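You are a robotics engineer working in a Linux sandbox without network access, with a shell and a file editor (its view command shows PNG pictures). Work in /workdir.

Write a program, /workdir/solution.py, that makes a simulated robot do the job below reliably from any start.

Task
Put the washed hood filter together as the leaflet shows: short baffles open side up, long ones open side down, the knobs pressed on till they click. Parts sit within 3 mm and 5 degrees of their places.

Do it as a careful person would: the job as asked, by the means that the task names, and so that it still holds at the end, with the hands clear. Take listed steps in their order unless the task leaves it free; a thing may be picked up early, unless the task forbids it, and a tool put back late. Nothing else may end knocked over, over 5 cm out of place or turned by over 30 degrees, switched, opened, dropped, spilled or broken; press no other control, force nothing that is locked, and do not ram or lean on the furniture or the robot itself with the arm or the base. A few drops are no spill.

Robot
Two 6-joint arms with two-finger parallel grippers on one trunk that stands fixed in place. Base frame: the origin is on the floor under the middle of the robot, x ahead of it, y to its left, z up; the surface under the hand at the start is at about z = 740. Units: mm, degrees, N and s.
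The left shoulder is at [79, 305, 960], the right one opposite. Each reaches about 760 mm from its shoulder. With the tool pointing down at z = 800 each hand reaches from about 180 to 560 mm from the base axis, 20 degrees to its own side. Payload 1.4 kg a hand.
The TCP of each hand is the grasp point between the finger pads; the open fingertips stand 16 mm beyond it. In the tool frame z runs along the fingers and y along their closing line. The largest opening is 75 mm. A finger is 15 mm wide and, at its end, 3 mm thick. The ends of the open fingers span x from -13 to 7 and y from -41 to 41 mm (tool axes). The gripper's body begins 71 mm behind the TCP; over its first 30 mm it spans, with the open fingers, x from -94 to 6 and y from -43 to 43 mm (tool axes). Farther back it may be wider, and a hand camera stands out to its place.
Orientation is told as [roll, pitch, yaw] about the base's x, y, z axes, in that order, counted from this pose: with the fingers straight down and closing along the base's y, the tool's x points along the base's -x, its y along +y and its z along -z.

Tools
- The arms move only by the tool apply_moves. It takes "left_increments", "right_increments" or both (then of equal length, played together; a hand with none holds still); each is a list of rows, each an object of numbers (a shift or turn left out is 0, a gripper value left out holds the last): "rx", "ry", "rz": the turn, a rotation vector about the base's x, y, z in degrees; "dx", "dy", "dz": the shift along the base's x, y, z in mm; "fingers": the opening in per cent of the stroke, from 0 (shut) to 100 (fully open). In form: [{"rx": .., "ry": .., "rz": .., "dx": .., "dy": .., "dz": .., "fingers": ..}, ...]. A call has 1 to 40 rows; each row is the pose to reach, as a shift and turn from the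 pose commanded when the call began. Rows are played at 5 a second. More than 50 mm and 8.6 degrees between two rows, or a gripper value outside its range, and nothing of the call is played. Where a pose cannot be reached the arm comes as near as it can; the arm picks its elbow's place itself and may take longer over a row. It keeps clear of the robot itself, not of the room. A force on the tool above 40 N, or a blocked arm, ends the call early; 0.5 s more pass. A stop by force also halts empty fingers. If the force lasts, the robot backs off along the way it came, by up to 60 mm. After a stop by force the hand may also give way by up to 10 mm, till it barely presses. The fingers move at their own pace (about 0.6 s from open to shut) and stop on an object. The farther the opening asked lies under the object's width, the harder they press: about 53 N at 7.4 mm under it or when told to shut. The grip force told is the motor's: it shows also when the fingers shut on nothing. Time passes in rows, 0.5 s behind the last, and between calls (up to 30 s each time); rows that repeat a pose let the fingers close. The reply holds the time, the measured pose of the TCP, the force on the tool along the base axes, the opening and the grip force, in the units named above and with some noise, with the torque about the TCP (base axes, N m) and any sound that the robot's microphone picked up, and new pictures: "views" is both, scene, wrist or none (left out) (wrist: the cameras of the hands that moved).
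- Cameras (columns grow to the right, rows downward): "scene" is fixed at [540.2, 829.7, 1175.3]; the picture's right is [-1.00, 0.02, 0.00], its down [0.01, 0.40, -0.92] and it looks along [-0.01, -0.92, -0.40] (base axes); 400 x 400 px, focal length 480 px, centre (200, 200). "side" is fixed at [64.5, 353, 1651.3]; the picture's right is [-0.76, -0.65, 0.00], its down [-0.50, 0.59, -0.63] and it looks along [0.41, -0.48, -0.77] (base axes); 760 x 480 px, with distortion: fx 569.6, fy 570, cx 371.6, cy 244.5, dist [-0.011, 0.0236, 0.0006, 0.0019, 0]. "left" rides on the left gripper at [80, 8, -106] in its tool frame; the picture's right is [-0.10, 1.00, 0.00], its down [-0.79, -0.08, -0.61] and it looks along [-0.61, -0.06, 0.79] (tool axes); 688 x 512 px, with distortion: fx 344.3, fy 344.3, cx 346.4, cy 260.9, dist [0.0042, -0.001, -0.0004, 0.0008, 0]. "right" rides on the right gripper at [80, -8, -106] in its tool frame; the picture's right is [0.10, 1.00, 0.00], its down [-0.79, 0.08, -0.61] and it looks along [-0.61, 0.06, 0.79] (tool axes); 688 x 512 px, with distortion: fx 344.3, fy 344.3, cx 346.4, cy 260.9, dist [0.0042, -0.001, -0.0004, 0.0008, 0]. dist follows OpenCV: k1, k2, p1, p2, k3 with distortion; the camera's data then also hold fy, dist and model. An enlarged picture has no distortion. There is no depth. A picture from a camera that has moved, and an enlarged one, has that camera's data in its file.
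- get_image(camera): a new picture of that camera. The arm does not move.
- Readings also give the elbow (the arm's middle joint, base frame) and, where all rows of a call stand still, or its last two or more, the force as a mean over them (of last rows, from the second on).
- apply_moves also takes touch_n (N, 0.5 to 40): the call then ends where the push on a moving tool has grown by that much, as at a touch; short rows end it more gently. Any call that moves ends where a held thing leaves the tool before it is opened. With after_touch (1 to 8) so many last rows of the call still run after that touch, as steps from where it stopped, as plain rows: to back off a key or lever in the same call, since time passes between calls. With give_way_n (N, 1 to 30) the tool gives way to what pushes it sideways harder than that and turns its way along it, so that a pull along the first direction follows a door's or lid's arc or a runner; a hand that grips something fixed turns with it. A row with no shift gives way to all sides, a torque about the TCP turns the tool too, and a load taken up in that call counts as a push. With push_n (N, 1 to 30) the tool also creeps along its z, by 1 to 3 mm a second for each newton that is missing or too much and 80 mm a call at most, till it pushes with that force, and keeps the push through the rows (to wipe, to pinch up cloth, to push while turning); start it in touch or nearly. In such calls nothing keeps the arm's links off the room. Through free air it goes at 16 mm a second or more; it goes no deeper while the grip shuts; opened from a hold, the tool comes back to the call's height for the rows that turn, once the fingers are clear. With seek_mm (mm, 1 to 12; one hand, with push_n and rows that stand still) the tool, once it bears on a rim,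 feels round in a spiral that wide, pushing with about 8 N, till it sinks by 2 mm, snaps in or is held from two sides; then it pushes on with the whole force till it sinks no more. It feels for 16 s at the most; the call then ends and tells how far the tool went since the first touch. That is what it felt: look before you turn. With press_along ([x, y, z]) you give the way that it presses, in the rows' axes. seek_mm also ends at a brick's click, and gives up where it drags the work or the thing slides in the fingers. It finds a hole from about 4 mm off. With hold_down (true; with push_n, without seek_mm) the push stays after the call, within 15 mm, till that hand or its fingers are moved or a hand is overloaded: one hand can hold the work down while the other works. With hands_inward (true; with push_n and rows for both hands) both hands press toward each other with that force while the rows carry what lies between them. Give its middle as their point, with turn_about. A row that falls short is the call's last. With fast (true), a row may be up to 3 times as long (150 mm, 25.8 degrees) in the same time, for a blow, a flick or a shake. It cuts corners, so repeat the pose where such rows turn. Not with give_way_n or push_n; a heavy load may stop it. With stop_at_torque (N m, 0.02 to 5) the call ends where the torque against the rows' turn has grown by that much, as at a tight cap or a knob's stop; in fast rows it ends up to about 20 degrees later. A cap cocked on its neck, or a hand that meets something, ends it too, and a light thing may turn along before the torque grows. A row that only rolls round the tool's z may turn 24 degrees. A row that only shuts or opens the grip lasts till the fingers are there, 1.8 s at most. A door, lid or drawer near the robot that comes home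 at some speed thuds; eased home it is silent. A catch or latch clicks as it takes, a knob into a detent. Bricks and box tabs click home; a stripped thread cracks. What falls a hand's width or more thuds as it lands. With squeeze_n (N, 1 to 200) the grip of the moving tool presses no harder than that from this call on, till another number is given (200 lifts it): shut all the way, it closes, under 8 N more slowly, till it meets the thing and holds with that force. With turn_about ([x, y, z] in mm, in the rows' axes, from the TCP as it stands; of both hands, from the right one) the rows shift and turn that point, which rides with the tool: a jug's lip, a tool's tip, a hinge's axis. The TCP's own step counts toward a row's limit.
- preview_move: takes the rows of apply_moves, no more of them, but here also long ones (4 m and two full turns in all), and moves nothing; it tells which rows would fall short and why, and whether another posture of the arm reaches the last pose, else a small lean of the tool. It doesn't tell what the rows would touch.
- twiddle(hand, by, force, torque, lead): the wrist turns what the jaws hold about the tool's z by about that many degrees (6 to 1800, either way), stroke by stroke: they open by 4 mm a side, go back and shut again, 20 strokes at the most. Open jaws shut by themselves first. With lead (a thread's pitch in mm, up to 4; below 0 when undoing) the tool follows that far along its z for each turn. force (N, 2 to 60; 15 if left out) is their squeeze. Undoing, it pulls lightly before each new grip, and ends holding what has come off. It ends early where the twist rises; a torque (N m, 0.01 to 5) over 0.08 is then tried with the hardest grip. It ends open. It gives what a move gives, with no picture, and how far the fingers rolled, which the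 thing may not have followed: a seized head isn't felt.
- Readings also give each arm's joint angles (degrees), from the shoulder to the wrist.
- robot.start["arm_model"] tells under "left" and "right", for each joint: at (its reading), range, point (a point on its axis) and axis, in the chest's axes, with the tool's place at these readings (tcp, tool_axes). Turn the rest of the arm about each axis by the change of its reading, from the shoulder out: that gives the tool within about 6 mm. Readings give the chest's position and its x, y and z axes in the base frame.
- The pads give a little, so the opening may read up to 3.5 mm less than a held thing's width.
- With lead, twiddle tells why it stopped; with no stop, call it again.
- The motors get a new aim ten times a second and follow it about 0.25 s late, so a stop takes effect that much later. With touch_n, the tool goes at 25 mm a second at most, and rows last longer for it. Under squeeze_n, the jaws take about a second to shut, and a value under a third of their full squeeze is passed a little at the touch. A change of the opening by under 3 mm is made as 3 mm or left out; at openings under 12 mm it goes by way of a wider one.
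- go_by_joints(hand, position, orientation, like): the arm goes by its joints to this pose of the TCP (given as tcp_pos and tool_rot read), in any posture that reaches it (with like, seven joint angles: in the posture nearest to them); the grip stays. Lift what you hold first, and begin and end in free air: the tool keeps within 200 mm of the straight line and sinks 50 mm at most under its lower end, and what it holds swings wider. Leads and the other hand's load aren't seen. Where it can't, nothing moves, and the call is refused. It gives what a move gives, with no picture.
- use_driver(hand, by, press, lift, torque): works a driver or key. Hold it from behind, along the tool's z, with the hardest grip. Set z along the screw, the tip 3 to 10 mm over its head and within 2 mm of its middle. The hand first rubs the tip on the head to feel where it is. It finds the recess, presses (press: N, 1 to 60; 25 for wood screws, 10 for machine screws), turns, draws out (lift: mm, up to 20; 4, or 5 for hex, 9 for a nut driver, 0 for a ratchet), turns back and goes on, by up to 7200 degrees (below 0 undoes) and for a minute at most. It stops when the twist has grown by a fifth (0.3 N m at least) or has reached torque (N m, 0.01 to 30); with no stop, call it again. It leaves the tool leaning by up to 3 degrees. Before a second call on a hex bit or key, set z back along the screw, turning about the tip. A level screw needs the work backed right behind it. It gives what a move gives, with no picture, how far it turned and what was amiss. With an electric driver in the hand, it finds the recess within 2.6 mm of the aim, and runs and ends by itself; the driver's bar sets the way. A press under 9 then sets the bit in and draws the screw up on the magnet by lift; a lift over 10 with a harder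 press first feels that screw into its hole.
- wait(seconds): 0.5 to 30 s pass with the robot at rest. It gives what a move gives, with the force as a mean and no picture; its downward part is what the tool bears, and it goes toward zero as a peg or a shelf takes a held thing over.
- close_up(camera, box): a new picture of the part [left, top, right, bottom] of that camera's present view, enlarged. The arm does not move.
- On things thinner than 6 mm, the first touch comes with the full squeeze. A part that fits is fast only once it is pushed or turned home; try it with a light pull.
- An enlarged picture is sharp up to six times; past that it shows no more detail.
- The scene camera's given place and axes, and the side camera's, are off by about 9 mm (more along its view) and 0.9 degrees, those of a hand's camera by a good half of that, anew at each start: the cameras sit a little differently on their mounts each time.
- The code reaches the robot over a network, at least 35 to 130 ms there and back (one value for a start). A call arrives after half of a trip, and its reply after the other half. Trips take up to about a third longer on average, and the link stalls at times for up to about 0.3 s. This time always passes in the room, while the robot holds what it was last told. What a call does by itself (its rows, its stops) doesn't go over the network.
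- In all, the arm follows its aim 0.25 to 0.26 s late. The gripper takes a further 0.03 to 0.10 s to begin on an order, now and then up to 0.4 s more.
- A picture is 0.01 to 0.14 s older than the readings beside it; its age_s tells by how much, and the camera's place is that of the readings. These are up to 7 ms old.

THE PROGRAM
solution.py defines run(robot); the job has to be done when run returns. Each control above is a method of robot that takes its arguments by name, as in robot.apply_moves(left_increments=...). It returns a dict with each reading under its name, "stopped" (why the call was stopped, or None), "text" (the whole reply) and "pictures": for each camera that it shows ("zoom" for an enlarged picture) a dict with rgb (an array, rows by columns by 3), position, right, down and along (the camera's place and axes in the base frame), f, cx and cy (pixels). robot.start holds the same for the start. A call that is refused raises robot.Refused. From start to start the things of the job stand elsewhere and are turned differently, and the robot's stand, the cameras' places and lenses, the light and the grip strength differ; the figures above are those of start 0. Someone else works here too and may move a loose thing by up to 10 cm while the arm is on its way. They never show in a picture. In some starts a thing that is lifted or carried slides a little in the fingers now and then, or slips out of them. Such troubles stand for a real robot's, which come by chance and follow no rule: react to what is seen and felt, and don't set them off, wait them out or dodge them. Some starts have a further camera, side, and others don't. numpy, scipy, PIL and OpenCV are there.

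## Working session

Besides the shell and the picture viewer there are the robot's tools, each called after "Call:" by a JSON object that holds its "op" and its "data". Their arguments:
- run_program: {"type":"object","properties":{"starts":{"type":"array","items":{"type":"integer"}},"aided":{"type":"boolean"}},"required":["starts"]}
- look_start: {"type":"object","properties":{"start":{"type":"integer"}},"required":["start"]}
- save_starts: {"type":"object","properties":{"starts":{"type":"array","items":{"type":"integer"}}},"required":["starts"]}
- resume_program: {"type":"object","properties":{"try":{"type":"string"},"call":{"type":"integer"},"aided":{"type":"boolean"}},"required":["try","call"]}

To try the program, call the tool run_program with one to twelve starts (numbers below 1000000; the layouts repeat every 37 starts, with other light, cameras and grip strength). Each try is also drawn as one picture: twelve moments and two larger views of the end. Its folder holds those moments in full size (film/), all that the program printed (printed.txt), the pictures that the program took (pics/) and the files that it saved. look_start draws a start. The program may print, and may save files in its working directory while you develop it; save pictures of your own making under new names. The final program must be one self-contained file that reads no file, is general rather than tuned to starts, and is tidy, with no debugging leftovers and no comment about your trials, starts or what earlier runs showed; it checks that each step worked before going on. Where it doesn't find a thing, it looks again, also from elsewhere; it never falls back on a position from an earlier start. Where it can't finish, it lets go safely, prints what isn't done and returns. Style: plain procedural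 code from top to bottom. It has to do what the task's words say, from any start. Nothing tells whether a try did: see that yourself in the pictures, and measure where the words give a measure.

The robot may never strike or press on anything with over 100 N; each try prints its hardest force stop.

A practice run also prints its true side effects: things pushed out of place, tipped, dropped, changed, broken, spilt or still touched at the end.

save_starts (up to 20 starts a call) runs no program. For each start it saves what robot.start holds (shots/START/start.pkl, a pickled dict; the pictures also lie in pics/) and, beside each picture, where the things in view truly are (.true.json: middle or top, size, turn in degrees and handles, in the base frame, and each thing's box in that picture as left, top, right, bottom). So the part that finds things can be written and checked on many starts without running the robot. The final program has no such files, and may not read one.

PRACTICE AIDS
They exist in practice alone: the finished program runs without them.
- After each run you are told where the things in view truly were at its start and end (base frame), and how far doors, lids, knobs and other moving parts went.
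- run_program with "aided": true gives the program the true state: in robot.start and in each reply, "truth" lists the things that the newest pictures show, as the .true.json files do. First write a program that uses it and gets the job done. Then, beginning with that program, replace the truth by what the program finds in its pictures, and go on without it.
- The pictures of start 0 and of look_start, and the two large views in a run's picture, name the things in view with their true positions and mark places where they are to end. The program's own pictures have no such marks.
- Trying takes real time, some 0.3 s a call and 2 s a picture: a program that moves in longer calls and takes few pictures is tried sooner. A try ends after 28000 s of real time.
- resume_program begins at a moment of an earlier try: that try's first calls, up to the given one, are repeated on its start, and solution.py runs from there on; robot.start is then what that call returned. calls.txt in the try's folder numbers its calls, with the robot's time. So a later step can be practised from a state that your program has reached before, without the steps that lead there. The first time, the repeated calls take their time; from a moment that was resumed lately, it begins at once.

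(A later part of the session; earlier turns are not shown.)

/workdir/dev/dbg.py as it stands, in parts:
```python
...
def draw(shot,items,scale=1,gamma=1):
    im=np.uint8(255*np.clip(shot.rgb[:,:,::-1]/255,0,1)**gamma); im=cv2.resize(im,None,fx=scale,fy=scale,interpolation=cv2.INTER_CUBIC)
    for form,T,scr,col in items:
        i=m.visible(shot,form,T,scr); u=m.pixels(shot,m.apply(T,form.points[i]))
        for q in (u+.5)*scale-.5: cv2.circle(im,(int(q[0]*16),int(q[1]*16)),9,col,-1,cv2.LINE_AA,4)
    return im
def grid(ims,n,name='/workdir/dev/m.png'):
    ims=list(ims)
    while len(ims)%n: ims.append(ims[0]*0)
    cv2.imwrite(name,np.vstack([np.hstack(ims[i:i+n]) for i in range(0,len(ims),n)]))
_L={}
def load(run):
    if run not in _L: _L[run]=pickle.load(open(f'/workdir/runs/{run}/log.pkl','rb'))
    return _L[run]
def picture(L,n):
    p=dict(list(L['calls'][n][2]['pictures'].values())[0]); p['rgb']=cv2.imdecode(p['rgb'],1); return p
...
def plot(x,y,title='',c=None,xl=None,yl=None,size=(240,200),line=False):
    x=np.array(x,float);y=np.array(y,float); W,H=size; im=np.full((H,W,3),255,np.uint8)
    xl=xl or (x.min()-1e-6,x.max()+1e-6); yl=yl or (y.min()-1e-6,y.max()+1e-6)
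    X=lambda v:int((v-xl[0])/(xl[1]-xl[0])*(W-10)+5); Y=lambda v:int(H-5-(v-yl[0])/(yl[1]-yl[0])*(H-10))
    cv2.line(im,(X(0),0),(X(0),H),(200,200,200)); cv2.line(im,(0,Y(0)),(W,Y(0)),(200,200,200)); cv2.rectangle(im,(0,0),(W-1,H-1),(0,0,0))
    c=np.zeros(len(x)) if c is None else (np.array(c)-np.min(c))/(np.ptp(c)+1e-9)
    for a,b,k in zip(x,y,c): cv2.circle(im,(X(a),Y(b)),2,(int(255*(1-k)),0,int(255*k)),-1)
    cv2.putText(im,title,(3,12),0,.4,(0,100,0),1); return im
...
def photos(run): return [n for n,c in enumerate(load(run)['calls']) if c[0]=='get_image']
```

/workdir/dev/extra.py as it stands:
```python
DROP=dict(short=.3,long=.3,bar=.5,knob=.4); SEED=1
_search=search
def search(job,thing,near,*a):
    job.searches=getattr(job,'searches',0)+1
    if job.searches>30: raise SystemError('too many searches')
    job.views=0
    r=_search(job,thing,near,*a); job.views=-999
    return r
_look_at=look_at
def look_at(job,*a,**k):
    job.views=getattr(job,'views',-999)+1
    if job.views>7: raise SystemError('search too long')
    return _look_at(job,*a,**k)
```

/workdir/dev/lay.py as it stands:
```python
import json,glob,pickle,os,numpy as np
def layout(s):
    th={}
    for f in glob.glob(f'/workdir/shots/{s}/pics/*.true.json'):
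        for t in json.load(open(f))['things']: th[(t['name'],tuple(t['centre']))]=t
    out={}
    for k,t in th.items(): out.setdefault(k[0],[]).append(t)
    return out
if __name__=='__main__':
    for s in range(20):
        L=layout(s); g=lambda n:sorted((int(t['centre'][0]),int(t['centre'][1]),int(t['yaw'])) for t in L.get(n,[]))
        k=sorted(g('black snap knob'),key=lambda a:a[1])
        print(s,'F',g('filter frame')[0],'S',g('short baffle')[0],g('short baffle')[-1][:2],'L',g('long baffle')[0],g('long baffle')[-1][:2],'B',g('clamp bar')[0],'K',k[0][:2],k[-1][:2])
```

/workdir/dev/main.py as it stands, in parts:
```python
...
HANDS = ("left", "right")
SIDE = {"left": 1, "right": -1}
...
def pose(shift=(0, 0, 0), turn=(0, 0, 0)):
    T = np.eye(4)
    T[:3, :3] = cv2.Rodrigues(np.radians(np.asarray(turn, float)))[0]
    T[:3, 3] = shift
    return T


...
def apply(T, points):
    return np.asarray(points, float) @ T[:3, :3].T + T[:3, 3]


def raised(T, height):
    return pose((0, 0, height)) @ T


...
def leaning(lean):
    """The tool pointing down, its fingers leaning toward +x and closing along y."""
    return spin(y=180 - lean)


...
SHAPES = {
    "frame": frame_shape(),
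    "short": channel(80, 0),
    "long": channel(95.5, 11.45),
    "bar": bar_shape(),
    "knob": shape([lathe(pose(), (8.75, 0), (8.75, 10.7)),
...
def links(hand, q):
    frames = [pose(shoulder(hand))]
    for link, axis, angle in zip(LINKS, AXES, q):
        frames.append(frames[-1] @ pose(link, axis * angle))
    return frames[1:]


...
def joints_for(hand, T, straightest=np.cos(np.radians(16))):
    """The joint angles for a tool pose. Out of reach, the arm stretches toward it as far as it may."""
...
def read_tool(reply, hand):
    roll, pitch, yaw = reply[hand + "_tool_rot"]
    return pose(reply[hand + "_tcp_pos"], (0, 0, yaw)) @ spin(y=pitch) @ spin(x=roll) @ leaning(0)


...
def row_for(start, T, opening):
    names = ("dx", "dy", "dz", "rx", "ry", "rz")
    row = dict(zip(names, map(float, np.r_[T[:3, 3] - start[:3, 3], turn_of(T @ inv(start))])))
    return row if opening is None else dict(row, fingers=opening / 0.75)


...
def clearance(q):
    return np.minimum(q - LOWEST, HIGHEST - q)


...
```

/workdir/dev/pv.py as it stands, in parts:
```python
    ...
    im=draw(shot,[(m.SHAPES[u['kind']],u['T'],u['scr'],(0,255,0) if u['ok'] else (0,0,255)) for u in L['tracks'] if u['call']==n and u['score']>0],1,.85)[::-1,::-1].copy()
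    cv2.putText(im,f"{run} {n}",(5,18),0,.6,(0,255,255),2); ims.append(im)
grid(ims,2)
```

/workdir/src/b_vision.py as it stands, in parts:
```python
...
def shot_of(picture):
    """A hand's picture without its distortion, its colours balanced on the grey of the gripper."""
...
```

```bash
cd /workdir/dev; python lay.py; cat > t8.py <<'X'
from dbg import *
L=load('017_start2')
for n in range(404,430):
    name,kw,r=L['calls'][n]
    if 'left_tcp_pos' in r and name=='apply_moves':
        t=[l for l in r['text'].splitlines() if 'reach' in l]
        print(n,r['left_tcp_pos'],r['left_tool_rot'],r['left_joint angles'],r['left_elbow'],r['left_width'],t[0][60:] if t else '')
X
python t8.py
```

```text
0 F (577, -62, -90) S (380, 278, 2) (632, 284) L (448, -390, -13) (634, -426) B (356, -54, -85) K (370, -454) (404, -296)
1 F (614, -60, -90) S (424, 283, -2) (675, 268) L (488, -382, -2) (677, -381) B (405, -47, -92) K (424, -460) (427, -298)
2 F (538, 91, -91) S (341, 449, 4) (592, 460) L (453, -269, -3) (642, -272) B (308, 133, -89) K (387, -345) (393, -183)
3 F (562, 50, -90) S (363, 388, 3) (615, 395) L (446, -302, -14) (631, -342) B (357, 83, -90) K (367, -364) (404, -206)
4 F (525, -35, -90) S (390, 302, 4) (642, 313) L (424, -375, -5) (613, -385) B (299, -54, -88) K (355, -449) (368, -287)
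5 F (598, 8, -89) S (445, 352, 1) (697, 354) L (446, -359, -16) (630, -403) B (364, 35, -84) K (365, -419) (407, -262)
6 F (531, 44, -87) S (336, 425, -5) (587, 398) L (370, -307, -4) (559, -312) B (317, 57, -89) K (303, -383) (311, -221)
7 F (592, 51, -101) S (386, 398, 6) (637, 420) L (433, -319, 2) (621, -304) B (350, 39, -88) K (374, -401) (365, -240)
8 F (570, 47, -89) S (362, 387, -3) (613, 371) L (435, -305, -7) (623, -322) B (357, 33, -90) K (363, -377) (381, -216)
9 F (564, 42, -90) S (485, 417, -3) (737, 400) L (461, -301, -13) (647, -335) B (350, 74, -91) K (384, -365) (417, -207)
10 F (548, 40, -91) S (378, 388, 1) (630, 388) L (381, -295, 0) (570, -288) B (299, 59, -94) K (319, -375) (316, -213)
11 F (604, 31, -86) S (370, 383, 0) (622, 377) L (461, -280, 2) (649, -264) B (340, 47, -89) K (403, -362) (393, -201)
12 F (548, 109, -91) S (363, 441, 1) (615, 440) L (388, -248, -6) (576, -261) B (307, 118, -85) K (318, -322) (332, -160)
13 F (526, 11, -86) S (349, 329, 10) (598, 368) L (396, -365, -9) (584, -388) B (307, 10, -91) K (323, -435) (346, -274)
14 F (623, 96, -89) S (423, 432, 12) (670, 480) L (504, -270, 2) (692, -257) B (394, 121, -88) K (445, -353) (437, -191)
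15 F (524, 114, -88) S (335, 435, 5) (586, 452) L (387, -265, 9) (572, -227) B (297, 115, -90) K (339, -354) (310, -194)
16 F (537, -51, -88) S (346, 271, 6) (597, 293) L (422, -378, -1) (611, -375) B (315, -60, -94) K (359, -456) (360, -294)
17 F (526, 146, -89) S (335, 474, 10) (584, 512) L (410, -203, -3) (599, -204) B (294, 144, -92) K (345, -280) (349, -118)
18 F (587, 82, -104) S (361, 430, 4) (612, 445) L (463, -235, -5) (652, -244) B (343, 92, -92) K (395, -310) (405, -148)
19 F (562, 0, -90) S (440, 368, -3) (691, 350) L (440, -364, -7) (628, -380) B (352, 4, -89) K (369, -436) (386, -275)
404 [306.8, 389.8, 934.0] [2.5, -12.8, -3.9] [-18.0, -4.2, 0.0, 118.3, 53.0, 87.6, -21.4] [61.1, 299.9, 1223.0] 74.5 
405 [294.0, 58.3, 819.7] [-1.5, -31.9, -0.9] [52.2, 13.2, 0.0, 131.3, 13.0, 113.3, 46.2] [109.0, 236.9, 1217.0] 41.5 w 17 (row 17: the arm would meet the robot's body; short by 3.0 mm and 0.0 degrees)
407 [293.8, 58.2, 819.4] [-1.5, -31.9, -0.9] [52.2, 13.2, 0.0, 131.4, 13.0, 113.3, 46.2] [108.9, 236.1, 1216.9] 41.5 w 1 (row 1: the arm would meet the robot's body; short by 9.0 mm and 0.0 degrees)
408 [287.7, 65.1, 817.3] [-0.2, -31.1, -1.6] [52.3, 12.6, 0.0, 132.3, 14.0, 113.4, 46.3] [107.0, 239.1, 1218.0] 41.5 w 3 (row 3: the arm would meet the robot's body; short by 4.0 mm and 0.0 degrees)
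409 [286.9, 66.3, 816.6] [-0.1, -30.8, -1.2] [52.3, 12.7, 0.0, 132.3, 14.4, 113.4, 46.7] [108.0, 238.1, 1217.9] 41.5 
411 [291.3, 68.1, 815.5] [0.4, -30.3, -1.4] [51.4, 13.4, 0.0, 131.5, 14.8, 113.0, 46.0] [111.0, 236.0, 1217.1] 41.5 w 5 (row 5: the arm would meet the robot's body; short by 9.0 mm and 0.0 degrees)
412 [293.3, 72.1, 815.3] [0.6, -30.1, -1.7] [50.5, 13.2, 0.0, 131.8, 14.6, 112.6, 44.9] [111.1, 238.2, 1217.0] 41.5 
413 [293.0, 71.2, 816.0] [0.5, -30.3, -1.7] [50.7, 13.1, 0.0, 131.9, 14.4, 112.8, 45.0] [111.1, 238.2, 1217.0] 41.5 
414 [291.5, 72.0, 813.8] [0.8, -30.1, -1.9] [50.9, 13.3, 0.0, 132.1, 14.3, 112.8, 45.0] [110.9, 237.1, 1217.0] 0.0 
415 [291.7, 72.1, 813.9] [0.7, -30.2, -1.8] [50.8, 13.3, 0.0, 132.1, 14.3, 112.8, 45.0] [110.9, 237.1, 1217.0] 36.0 
416 [242.5, 79.3, 898.9] [2.2, -28.9, -2.7] [58.0, -2.5, 0.0, 126.4, 40.6, 114.7, 52.4] [65.0, 293.0, 1223.9] 36.0 
417 [284.6, 69.4, 862.3] [0.7, -30.2, -1.8] [52.3, 6.1, 0.0, 127.3, 26.7, 113.3, 46.5] [89.1, 262.0, 1222.1] 42.0 
419 [289.6, 64.2, 816.7] [-0.8, -30.8, -0.9] [52.0, 13.0, 0.0, 132.0, 13.9, 112.9, 46.5] [108.9, 238.0, 1217.0] 42.0 w 6 (row 6: the arm would meet the robot's body; short by 12.0 mm and 0.0 degrees)
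420 [281.3, 74.0, 813.5] [0.8, -29.4, -1.9] [51.9, 12.3, 0.0, 133.3, 15.2, 112.7, 46.3] [107.1, 239.9, 1218.0] 42.0 w 3 (row 3: the arm would meet the robot's body; short by 4.0 mm and 0.0 degrees)
421 [280.1, 75.4, 814.6] [1.2, -29.6, -1.8] [52.1, 11.9, 0.0, 133.5, 15.7, 113.1, 46.7] [105.9, 241.1, 1218.0] 42.0 
423 [284.5, 80.1, 811.9] [2.1, -29.0, -2.5] [50.9, 12.6, 0.0, 133.1, 15.6, 112.7, 45.2] [108.8, 240.0, 1217.9] 42.0 w 5 (row 5: the arm would meet the robot's body; short by 8.0 mm and 0.0 degrees)
424 [285.9, 79.6, 812.7] [1.5, -28.6, -2.3] [50.3, 12.6, 0.0, 132.8, 15.7, 111.9, 44.8] [110.0, 240.0, 1218.0] 42.0 
425 [286.2, 81.4, 813.4] [1.8, -28.8, -2.1] [50.3, 12.4, 0.0, 133.0, 15.8, 112.4, 44.9] [108.8, 241.1, 1218.0] 42.0 
426 [285.8, 82.1, 811.9] [2.0, -28.6, -2.2] [50.3, 12.6, 0.0, 133.1, 15.8, 112.3, 44.9] [110.1, 240.0, 1218.1] 0.0 
427 [286.0, 81.6, 811.8] [2.1, -29.0, -2.3] [50.5, 12.6, 0.0, 133.1, 15.5, 112.6, 45.0] [108.9, 240.2, 1217.9] 36.0 
428 [229.1, 97.6, 895.6] [4.6, -26.0, -3.3] [57.7, -4.2, 0.0, 128.1, 44.1, 113.7, 52.9] [60.0, 299.0, 1223.0] 36.0 
429 [278.2, 81.5, 859.5] [2.8, -28.9, -2.6] [51.9, 5.4, 0.0, 128.4, 28.6, 113.4, 46.4] [88.1, 264.9, 1223.0] 42.0 
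```

```bash
cd /workdir; cat dev/mk.sh dev/build.sh dev/e.sh; cp dev/main.py /tmp/m.py; cat >> /tmp/m.py <<'X'

def run(robot):
    import pickle
    rnd=np.random.default_rng(0); out=[]
    for hand in HANDS:
        start=read_tool(robot.start,hand); n=0
        while n<450:
            p=np.array([rnd.uniform(230,400),SIDE[hand]*rnd.uniform(-160,300),rnd.uniform(752,800)])
            T=pose(p,(0,0,rnd.uniform(-100,100)))@leaning(rnd.uniform(-10,55))
            if clearance(joints_for(hand,T)).min()<0: continue
            n+=1
            r=robot.preview_move(**{hand+'_increments':[row_for(start,raised(T,130),None),row_for(start,T,None)]})
            out.append((hand,T,r['text']))
    pickle.dump(out,open('prev.pkl','wb')); print(out[0][2][:400])
X
cp /tmp/m.py solution.py
```

```text
#!/bin/bash
# dev solution.py = main + wrapper
/workdir/dev/build.sh
{ cat /workdir/dev/main.py; cat <<'X'

_run = run
class _Mod:
    def __getattr__(s, k):
        try: return globals()[k]
        except KeyError: raise AttributeError(k)
    def __setattr__(s, k, v): globals()[k] = v
def run(robot):
    import sys; sys.path.insert(0, '/workdir/dev'); import wrap
    wrap.go(_Mod(), robot, _run)
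X
cat /workdir/dev/extra.py 2>/dev/null; } > /workdir/solution.py
#!/bin/bash
cd /workdir/src; cat a_*.py b_*.py c_*.py d_*.py > /workdir/dev/main.py 2>/dev/null
#!/bin/bash
cd /workdir/dev; PYTHONPATH=/workdir/dev:$PYTHONPATH python - && ./mk.sh && python -c "import main"
```

Call:
{"op": "run_program", "data": {"starts": [2], "aided": true}}

```text
start 2: the program ran to its end; ended at 72 s after 900 calls; force stops 0; side effects: none; picture: runs/018_start2/film.png
truly, at the start (base frame, mm): filter frame middle [538.0, 91.0, 763.0], turned -91.0 degrees; short baffle middle [341.0, 449.0, 750.0], turned 4.0 degrees; short baffle middle [403.0, 456.0, 750.0], turned 2.0 degrees; short baffle middle [466.0, 454.0, 750.0], turned 4.0 degrees; short baffle middle [529.0, 461.0, 750.0], turned 2.0 degrees; short baffle middle [592.0, 460.0, 750.0], turned 4.0 degrees; long baffle middle [453.0, -269.0, 750.0], turned -3.0 degrees; long baffle middle [516.0, -267.0, 750.0], turned -1.0 degrees; long baffle middle [579.0, -274.0, 750.0], turned -3.0 degrees; long baffle middle [642.0, -272.0, 750.0], turned -1.0 degrees; clamp bar middle [308.0, 133.0, 762.0], turned -89.0 degrees; clamp bar middle [356.0, 134.0, 762.0], turned -89.0 degrees; black snap knob middle [393.0, -183.0, 754.0], turned -92.0 degrees; black snap knob middle [391.0, -237.0, 754.0], turned -92.0 degrees; black snap knob middle [389.0, -291.0, 754.0], turned -92.0 degrees; black snap knob middle [387.0, -345.0, 754.0], turned -92.0 degrees
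truly, at the end (base frame, mm): filter frame middle [538.0, 91.0, 763.0], turned -91.0 degrees; short baffle middle [341.0, 449.0, 750.0], turned 4.0 degrees; short baffle middle [403.0, 456.0, 750.0], turned 2.0 degrees; short baffle middle [466.0, 454.0, 750.0], turned 4.0 degrees; short baffle middle [529.0, 461.0, 750.0], turned 2.0 degrees; short baffle middle [592.0, 460.0, 750.0], turned 4.0 degrees; long baffle middle [453.0, -269.0, 750.0], turned -3.0 degrees; long baffle middle [516.0, -267.0, 750.0], turned -1.0 degrees; long baffle middle [579.0, -274.0, 750.0], turned -3.0 degrees; long baffle middle [642.0, -272.0, 750.0], turned -1.0 degrees; clamp bar middle [308.0, 133.0, 762.0], turned -89.0 degrees; clamp bar middle [356.0, 134.0, 762.0], turned -89.0 degrees; black snap knob middle [393.0, -183.0, 754.0], turned -92.0 degrees; black snap knob middle [391.0, -237.0, 754.0], turned -92.0 degrees; black snap knob middle [389.0, -291.0, 754.0], turned -92.0 degrees; black snap knob middle [387.0, -345.0, 754.0], turned -92.0 degrees
every row is in reach
```

```bash
cd /workdir/dev; cat > t9.py <<'X'
from dbg import *
import re,collections
D=pickle.load(open('../runs/018_start2/prev.pkl','rb'))
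print(collections.Counter(re.sub(r'[0-9.]+','N',t)[:200] for h,T,t in D).most_common(8))
rows=[]
for h,T,t in D:
    q=m.joints_for(h,T); bad='body' in t and 'row 2' in t
    cam=m.apply(T,(80,0,-106)); wr=m.links(h,q)[3][:3,3]
    rows.append((bad,'every row' in t,*T[:3,3]*(1,m.SIDE[h],1),*cam*(1,m.SIDE[h],1),*wr*(1,m.SIDE[h],1),*q))
R=np.array(rows); print(R[:,0].sum(),R[:,1].sum())
print(R[R[:,0]>0][:25,2:].round())
grid([plot(R[:,a],R[:,b],f'{a},{b}',c=R[:,0],size=(400,300)) for a,b in((2,3),(5,6),(5,7),(8,9),(8,10),(12,13))],3)
X
python t9.py
```

```text
[('every row is in reach', 640), ("right hand would fall short: row N (row N: the arm would meet the robot's body; short by N mm and N degrees; no clear posture reaches the last pose from here; it does with the tool turned by [-N, N, -", 29), ("left hand would fall short: row N (row N: the arm would meet the robot's body; short by N mm and N degrees; no clear posture reaches the last pose from here; it does with the tool turned by [-N, N, -N", 24), ("left hand would fall short: row N (row N: the arm would meet the robot's body; short by N mm and N degrees; no clear posture reaches the last pose from here; it does with the tool turned by [-N, N, N]", 20), ("right hand would fall short: row N (row N: the arm would meet the robot's body; short by N mm and N degrees; no clear posture reaches the last pose from here; it does with the tool turned by [-N, N, N", 17), ('right hand would fall short: row N (row N: joint N at its end (N is at the shoulder); short by N mm and N degrees; another posture of the arm reaches the last pose)', 13), ('left hand would fall short: row N, N (row N: the arm would meet the other arm; short by N mm and N degrees; no clear posture reaches the last pose from here; it does with the tool turned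 by [-N, -N, -', 12), ('left hand would fall short: row N, N (row N: the arm would meet the other arm; short by N mm and N degrees; no clear posture reaches the last pose from here; it does with the tool turned by [-N, N, -N', 11)]
128.0 640.0
[[ 295.  299.  799.  196.  224.  846.  225.  272. 1031.   -9.   -3.   67.    3.   23.  -42.]
 [ 232.    8.  756.  151.  -40.  850.  249.   19. 1001.  -56.   33.   27.   30.    8.  -86.]
 [ 258.   22.  796.  141.   -4.  853.  216.   24. 1037.  -61.   24.   31.   27.   26.  -71.]
 [ 316.  187.  796.  184.  198.  812.  184.  221.  997.  -32.    3.   74.  -30.   20.  -20.]
 [ 259.   20.  788.  141.   46.  844.  207.   50. 1025.  -59.   21.   39.   10.   20.  -44.]
 [ 232.  168.  786.  126.  108.  839.  188.  153. 1026.  -49.    4.   61.   18.   29.  -77.]
 [ 243.  -47.  780.  119.    1.  776.  128.   38.  969.  -75.   29.   46.  -24.   41.  -39.]
 [ 237.  -71.  797.  186.   51.  815.  180.   57.  998.  -64.   23.   45.  -23.   -3.    3.]
 [ 260.  184.  756.  158.  211.  836.  241.  195. 1000.  -30.   13.   60.    2.    4.  -15.]
 [ 300.  123.  785.  178.   85.  820.  221.  120. 1014.  -48.   15.   51.    6.   34.  -60.]
 [ 291.  105.  777.  183.  165.  826.  220.  155. 1006.  -42.   13.   58.  -11.    7.  -11.]
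 [ 288.  -21.  778.  175.  -67.  831.  245.  -33. 1018.  -61.   37.   14.   36.   29.  -82.]
 [ 295.  100.  799.  168.  133.  818.  182.  157. 1006.  -50.    8.   65.  -22.   24.  -27.]
 [ 255.  -31.  787.  126.  -62.  797.  161.  -50. 1004.  -74.   36.   19.   32.   48.  -86.]
 [ 275.  237.  765.  177.  169.  823.  228.  224. 1005.  -24.    8.   65.    2.   23.  -56.]
 [ 278.  266.  772.  165.  314.  824.  202.  287. 1003.   -5.    0.   75.  -13.   -9.   15.]
 [ 231.  172.  784.  123.  106.  826.  178.  145. 1020.  -53.    5.   62.   19.   34.  -83.]
 [ 302.   14.  758.  183.   45.  808.  239.   51.  991.  -54.   30.   36.   -0.   19.  -36.]
 [ 250.  -46.  791.  120.  -24.  805.  150.   -0. 1003.  -73.   29.   34.    2.   41.  -54.]
 [ 235.  146.  763.  109.  112.  788.  152.  140.  988.  -60.   13.   66.   -2.   40.  -71.]
 [ 293.  -63.  772.  164.  -35.  768.  170.    2.  963.  -70.   36.   34.  -17.   44.  -42.]
 [ 243.   15.  768.  122.  -16.  814.  189.    9. 1005.  -66.   29.   32.   23.   32.  -78.]
 [ 287.   27.  794.  158.   55.  807.  176.   84.  999.  -62.   19.   51.  -16.   34.  -38.]
 [ 277.  165.  778.  155.  191.  824.  196.  198. 1006.  -37.    5.   69.  -13.   13.  -21.]
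 [ 232.  -85.  766.  130. -160.  805.  187. -139.  999.  -74.   54.  -13.   63.   33. -114.]]
```

View /workdir/dev/m.png

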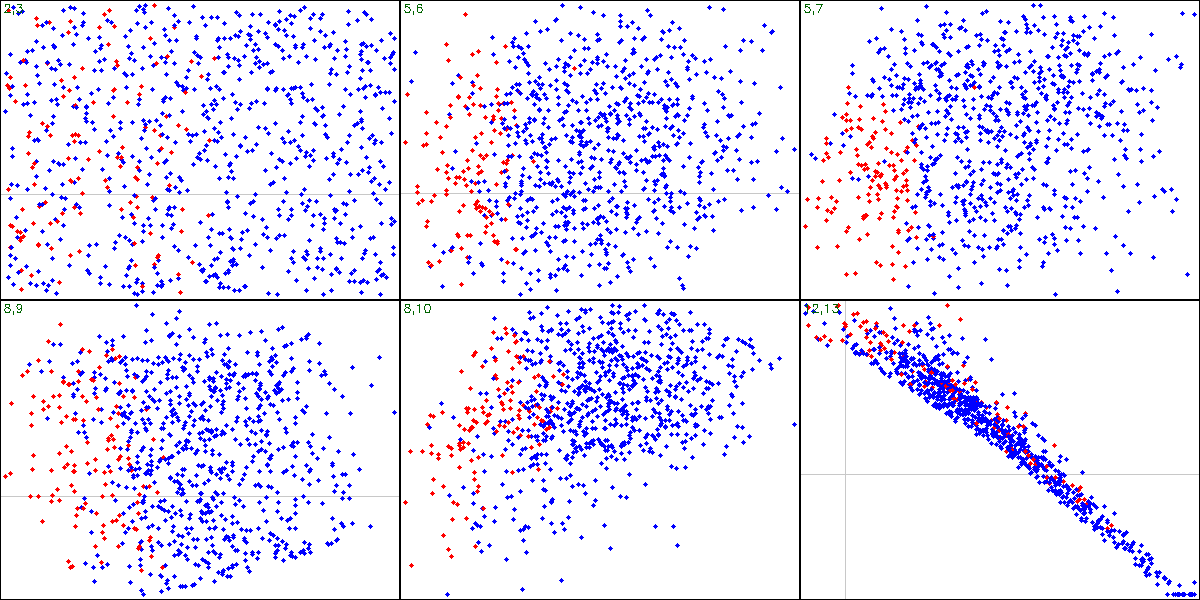

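```bash
cd /workdir/dev; cat >> t9.py <<'X'
ok=R[R[:,1]>0]; bad=R[R[:,0]>0]
print('bad: max cam x',np.sort(bad[:,5])[-8:].round(),'max cam z',np.sort(bad[:,7])[-8:].round())
s=ok[ok[:,5]<205]; print(s[np.argsort(s[:,7])][:16,2:8].round())
print(bad[np.argsort(-bad[:,5])][:5,2:8].round()); print(bad[np.argsort(-bad[:,7])][:5,2:8].round())
print([t[:230] for h,T,t in D if 'at its end' in t][:3]); print([m.joints_for(h,T).round() for h,T,t in D if 'at its end' in t][:8])
X
python t9.py | tail -42
```

```text
 [ 295.  100.  799.  168.  133.  818.  182.  157. 1006.  -50.    8.   65.  -22.   24.  -27.]
 [ 255.  -31.  787.  126.  -62.  797.  161.  -50. 1004.  -74.   36.   19.   32.   48.  -86.]
 [ 275.  237.  765.  177.  169.  823.  228.  224. 1005.  -24.    8.   65.    2.   23.  -56.]
 [ 278.  266.  772.  165.  314.  824.  202.  287. 1003.   -5.    0.   75.  -13.   -9.   15.]
 [ 231.  172.  784.  123.  106.  826.  178.  145. 1020.  -53.    5.   62.   19.   34.  -83.]
 [ 302.   14.  758.  183.   45.  808.  239.   51.  991.  -54.   30.   36.   -0.   19.  -36.]
 [ 250.  -46.  791.  120.  -24.  805.  150.   -0. 1003.  -73.   29.   34.    2.   41.  -54.]
 [ 235.  146.  763.  109.  112.  788.  152.  140.  988.  -60.   13.   66.   -2.   40.  -71.]
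 [ 293.  -63.  772.  164.  -35.  768.  170.    2.  963.  -70.   36.   34.  -17.   44.  -42.]
 [ 243.   15.  768.  122.  -16.  814.  189.    9. 1005.  -66.   29.   32.   23.   32.  -78.]
 [ 287.   27.  794.  158.   55.  807.  176.   84.  999.  -62.   19.   51.  -16.   34.  -38.]
 [ 277.  165.  778.  155.  191.  824.  196.  198. 1006.  -37.    5.   69.  -13.   13.  -21.]
 [ 232.  -85.  766.  130. -160.  805.  187. -139.  999.  -74.   54.  -13.   63.   33. -114.]]
bad: max cam x [191. 193. 194. 194. 195. 196. 207. 239.] max cam z [851. 853. 854. 857. 859. 859. 868. 868.]
[[ 247.    9.  755.  188.  128.  754.]
 [ 295. -156.  774.  203.  -60.  769.]
 [ 323.   97.  770.  196.  133.  776.]
 [ 274. -115.  761.  188.  -16.  780.]
 [ 333.  -72.  758.  202.  -75.  781.]
 [ 252.  174.  765.  190.  290.  781.]
 [ 302.  244.  756.  205.  157.  783.]
 [ 328.  -69.  791.  196.  -64.  788.]
 [ 266.  128.  776.  205.  245.  788.]
 [ 332.  283.  755.  204.  283.  789.]
 [ 265.  115.  756.  187.  217.  790.]
 [ 270.  227.  785.  192.  333.  799.]
 [ 324.   25.  786.  194.   -1.  800.]
 [ 264.   39.  777.  201.  152.  805.]
 [ 299.  146.  786.  195.  226.  806.]
 [ 285.  260.  759.  202.  352.  807.]]
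[[ 232.  185.  772.  239.  276.  868.]
 [ 235.  -60.  786.  207.   70.  783.]
 [ 295.  299.  799.  196.  224.  846.]
 [ 307.  -59.  753.  195. -125.  782.]
 [ 301.  217.  794.  194.  150.  835.]]
[[232. 185. 772. 239. 276. 868.]
 [250. 272. 792. 143. 294. 868.]
 [250.  94. 790. 142.  60. 859.]
 [271.  67. 774. 169.  78. 859.]
 [258. 274. 781. 151. 256. 857.]]
['left hand would fall short: row 1, 2 (row 1: joint 4 at its end (1 is at the shoulder); short by 55.0 mm and 2.0 degrees; no clear posture reaches the last pose from here; it does with the tool turned by [-13.0, 7.0, 1.0] degrees ', 'left hand would fall short: row 1, 2 (row 1: joint 4 at its end (1 is at the shoulder); short by 42.0 mm and 7.0 degrees; no clear posture reaches the last pose from here; it does with the tool turned by [-15.0, 1.0, 0.0] degrees ', 'left hand would fall short: row 1 (row 1: joint 4 at its end (1 is at the shoulder); short by 26.0 mm and 2.0 degrees; another posture of the arm reaches the last pose)']
[array([-50.,  69., -50.,  74.,  -1., -23.]), array([-51.,  73., -55.,  71.,  -0.,  44.]), array([-45.,  67., -44.,  67.,  -1., -84.]), array([-48.,  75., -60.,  76.,  -1., -43.]), array([ -50.,   66.,  -45.,   70.,    3., -105.]), array([-65.,  75., -60.,  83.,   3.,  20.]), array([-65.,  76., -60.,  81.,   2.,  13.]), array([-51.,  78., -60.,  72.,   4., -87.])]
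```

```bash
cd /workdir/dev; python - <<'X'
from dbg import *
D=pickle.load(open('../runs/018_start2/prev.pkl','rb'))
best=[]
for X in range(165,200,3):
  for Z in range(835,880,5):
    miss=fa=0
    for h,T,t in D:
        p=m.apply(T,m.BODY_POINTS); hit=((p[:,0]<X)&(p[:,2]<Z)).any(); bad='body' in t and 'row 2' in t
        miss+=bad and not hit; fa+=hit and 'every row' in t
    best.append((miss*5+fa,X,Z,miss,fa))
print(sorted(best)[:6])
X
python - <<'X'
import sys; sys.path.insert(0,'/workdir/dev')
from dbg import *
ims=[]
for run,n in (('017_start10',40),('017_start4',201),('017_start6',249),('017_start14',208)):
    L=load(run); P=photos(run); n=min(P,key=lambda p:abs(p-n)); shot=m.shot_of(picture(L,n))
    im=draw(shot,[(m.SHAPES[u['kind']],u['T'],u['scr'],(0,255,0) if u['ok'] else (0,0,255)) for u in L['tracks'] if u['call']==n and u['score']>0 and u['kind']!='frame'],1,.85)[::-1,::-1].copy()
    cv2.putText(im,f"{run} {n}",(5,18),0,.6,(0,255,255),2); ims.append(im)
grid(ims,2)
X
```

```text
[(np.int64(29), 165, 845, 3, np.int64(14)), (np.int64(29), 165, 850, 2, np.int64(19)), (np.int64(32), 165, 855, 1, np.int64(27)), (np.int64(36), 168, 845, 3, np.int64(21)), (np.int64(37), 168, 850, 2, np.int64(27)), (np.int64(38), 165, 860, 1, np.int64(33))]
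```

View /workdir/dev/m.png

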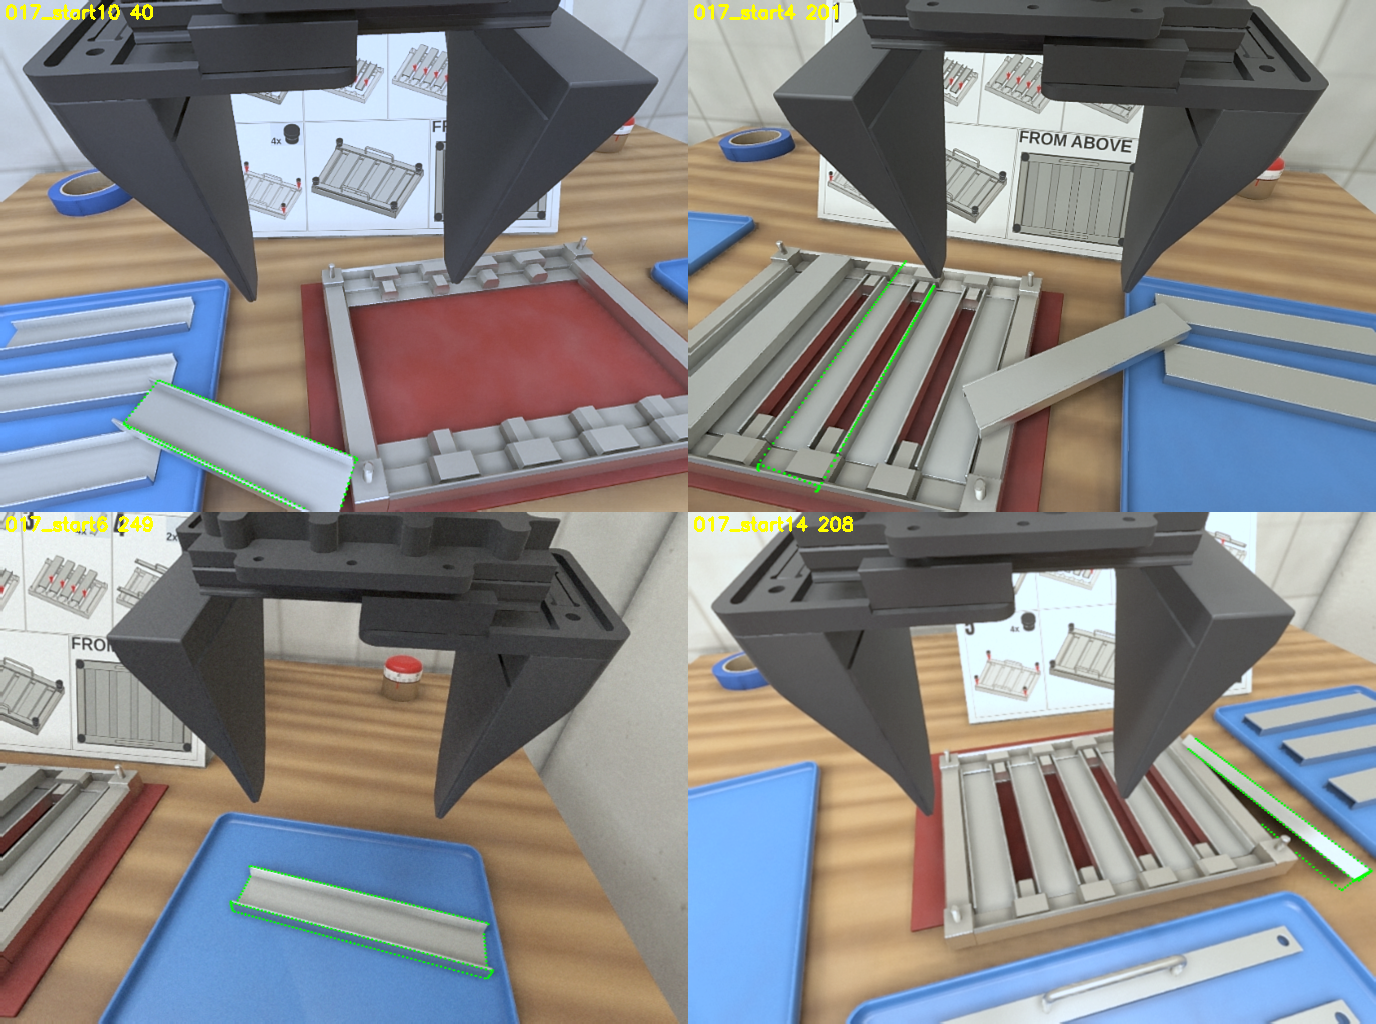

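```bash
cd /workdir/dev; cat > ds.py <<'X'
# list search pictures after drops
from dbg import *
import glob,re,os
N={'frame':'filter frame','short':'short baffle','long':'long baffle','bar':'clamp bar','knob':'black snap knob'}
out=[]
for f in sorted(glob.glob('../runs/0*_start*/trace.txt')):
    run=f.split('/')[2]
    if run<'011': continue
    T=open(f).read().splitlines(); 
    if not any('left the tool' in l or 'leaves' in l or 'INJECT' in l for l in T): continue
    try: L=load(run)
    except Exception as e: print(run,e); continue
    a=None; prev=''
    for l in T:
        if 'STOP' in l and ('left' in l): prev='drop'
        if l[4:].startswith(' SEARCH') or ' SEARCH' in l[:14]: a=(int(l[:4]),l.split()[2])
        if 'FOUND' in l and a:
            b=int(l[:4]); 
            if not a[1].startswith('frame'): print(run,prev,a[1],[n for n in photos(run) if a[0]<n<=b],'snaps' in L,'truth' in L['calls'][b][2],l[13:70])
            a=None; prev=''
    del L; import dbg; dbg._L.clear()
X
python ds.py; python - <<'X'
import sys; sys.path.insert(0,'/workdir/dev')
from dbg import *
L=load('017_start10'); print(L['calls'][40][2].get('truth')[:3])
X
```

```text
011_start0 drop short2 [39] True True True [ 460.   285.5  748.9 -127.3  123.8   -1.5]
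011_start9 drop short4 [57] True True True [591.6 261.  749.3   5.4  -4.2  45. ]
011_start9  short1 [86] True True True [682.4 397.4 750.3 133.5 118.1  -0.7]
013_start5 drop short4 [55] True True True [610.7 -51.4 747.5   9.4  -0.9  13.2]
013_start5  short1 [130] True True True [567.1 364.4 744.6   0.9  -0.8 -90.7]
013_start5  short2 [167] True True True [644.9 359.8 761.   71.4 -70.5 -67.8]
013_start8  short4 [147] True True True [532.6 376.7 744.6   1.9  -2.6 -92.3]
013_start8 drop short4 [157] True True True [528.1 358.9 746.3  -2.5  -1.5  80.6]
013_start8  long9 [325] True True True [ 532.6 -311.7  745.6   -1.7   -1.3   85.3]
015_start5 drop short5 [70] True True True [559.  252.7 754.2   3.7  -4.1  61.3]
015_start5  short1 [118] True True True [568.7 359.4 744.2   1.3  -0.9 -90.8]
015_start5  short2 [140] True True True [639.  379.8 742.7  -0.6  -1.1  63. ]
015_start5  long9 [288] True True True [ 562.  -385.2  744.8   -0.6   -0.3   74.8]
016_start10 drop short1 [36, 38] True True True [521.7 279.  746.6  -2.3   1.7  43.3]
016_start10  short1 [45] True True True [505.5 266.4 751.6   5.6  -3.7  45.1]
017_start10 drop short1 [38, 40] True True True [507.3 255.8 763.5 152.5  86.1  -0.7]
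017_start12 drop short1 [38] True True True [ 549.1   38.1  765.     2.2   -4.8 -174.9]
017_start12 drop short2 [65] True True True [541.5 232.9 762.5   1.3  -0.7  36.8]
017_start12  short5 [140] True True True [536.2 439.8 744.4   0.7  -0.  -89.4]
017_start12  long8 [220] True True True [ 452.7 -273.8  745.4   -0.6   -0.2   85.3]
017_start12 drop bar11 [305] True True True [457.1 109.9 783.    1.6  -1.8 -90.8]
017_start12 drop knob15 [337] True True True [642.1 242.8 768.2  -0.4  -1.1   0. ]
017_start12 drop knob14 [366, 369] True True True [625.5   3.3 743.9  -0.5   7.9  -0.3]
017_start14  short3 [129] True True True [549.7 475.2 744.5   1.2  -1.  -79.4]
017_start14  short2 [164] True True True [520.4 462.7 745.1   1.3  -0.9 -76.9]
017_start14 drop long6 [195] True True True [574.  178.5 754.6   5.6  -3.1  -2.2]
017_start14  long6 [200] True True True [574.1  28.4 771.  -11.2   0.5   1.7]
017_start14  long6 [204] True True True [518.6 167.7 785.9  -4.4 -11.8 179.5]
017_start14  long6 [208] True True True [ 553.5  -56.5  754.5   -2.    24.2 -163.9]
017_start14  long6 [328] True True True [575.  130.  754.9  10.3   2.5   3.2]
017_start14  long6 [333] True True True [687.5 113.7 771.5  52.5 -36.8 -76.4]
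017_start19  short1 [110] True True True [571.7 365.6 743.8  -1.6  -1.3  84.3]
017_start19  short2 [146] True True True [547.7 360.7 744.8  -1.9  -0.9  85.9]
017_start19 drop long8 [221] True True True [556.1 -29.8 763.7   2.3  -0.8   1.4]
017_start19  long9 [249] True True True [ 550.6 -368.5  745.1   -0.4   -0.    85.3]
017_start19 drop bar10 [288] True True True [439.  -25.3 743.9   7.3  -9.4 -90.1]
017_start19 drop bar11 [361] True True True [401.2  14.6 744.3   1.6  -1.9 -88.5]
017_start19 drop knob15 [405] True True True [394.9 -49.4 743.8   0.1   0.7   0. ]
017_start19 drop knob13 [446, 449] True True True [520.2  -3.8 766.2 -42.4  41.9  83.1]
017_start2 drop short4 [109] True True True [545.5 207.6 760.6  15.3  -6.3  30.3]
017_start2  short5 [142] True True True [542.4 452.2 744.2   0.9  -0.8 -87.2]
017_start2 drop long7 [232] True True True [553.6 -99.9 756.3 -16.5 -11.3  36.6]
017_start2 drop long8 [283] True True True [ 565.5 -280.8  744.7   -1.1   -0.8   85.8]
017_start2  long9 [315] True True True [ 533.3 -275.8  744.7    0.8   -0.9  -91. ]
017_start3 drop short4 [55] True True True [584.9  -0.1 748.1   8.1  -0.8  -0.4]
017_start3  short3 [130] True True True [522.3 391.2 744.5   0.7  -0.7 -87. ]
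017_start3 drop long8 [223] True True True [ 587.1 -284.3  749.4    1.3   -4.    69.1]
017_start3  long9 [254] True True True [ 566.3 -326.5  744.2   -0.7   -0.5   77.1]
017_start3 drop long9 [264] True True True [ 577.2 -225.3  750.8    4.    -3.2   21.5]
017_start3 drop knob15 [373] True True True [562.7  69.  762.1  -0.1  -0.7  -0. ]
017_start3 drop knob12 [406] True True True [ 424.1 -288.5  742.4    1.     1.3   -0. ]
017_start4  short3 [139] True True True [579.2 323.4 742.9   1.7  -1.8 -84.8]
017_start4 drop long6 [171] True True True [516.5  45.7 756.8  20.1  -1.2  -0.9]
017_start4 drop long8 [201] True True True [510.4 -52.3 772.3  28.5   0.4   0.9]
017_start6 drop short2 [54] True True True [540.  213.4 745.7 -15.1   0.5  31.9]
017_start6 drop short4 [98] True True True [524.   94.5 750.5  -5.8  -1.8   3.2]
017_start6 drop long7 [153] True True True [ 429.6 -306.8  745.     0.7   -1.   -91.6]
017_start6 drop long8 [182] True True True [ 513.6 -200.2  753.2    3.9   -4.8   62. ]
017_start6 drop long9 [216] True True True [ 558.8 -160.9  763.5  162.4   18.1   -1.5]
017_start6  long9 [233] True True True [ 566.6 -307.9  756.9 -124.2  129.5   -2.1]
017_start6  long9 [249] True True True [ 511.7 -331.1  757.3  135.8  116.9    0.1]
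017_start6  long9 [265] True True True [ 569.1 -312.3  757.5 -124.7  128.1   -2. ]
017_start6  long9 [281] True True True [ 533.3 -325.4  757.4  136.3  116.     0.8]
017_start6  long9 [297] True True True [ 565.7 -309.5  757.6 -124.6  129.1   -2.5]
017_start6  long9 [314] True True True [ 505.8 -330.4  757.1  138.1  114.1    0.5]
017_start6  long9 [331] True True True [ 565.7 -312.7  757.2 -124.8  128.7   -2.6]
017_start6  long9 [345] True True True [ 565.1 -313.8  757.4 -123.   130.    -2.6]
[{'name': 'filter frame', 'centre': [548.0, 40.0, 763.0], 'size': [284.0, 201.0, 38.0], 'yaw': -91.0, 'tilt': 0, 'foot_top_z': [744.0, 782.0]}, {'name': 'short baffle', 'centre': [496.0, 258.0, 769.0], 'size': [34.0, 160.0, 13.0], 'yaw': -31.0, 'tilt': 4, 'foot_top_z': [757.0, 780.0]}, {'name': 'short baffle', 'centre': [441.0, 392.0, 750.0], 'size': [34.0, 160.0, 13.0], 'yaw': -1.0, 'tilt': 0, 'foot_top_z': [744.0, 757.0]}]
```

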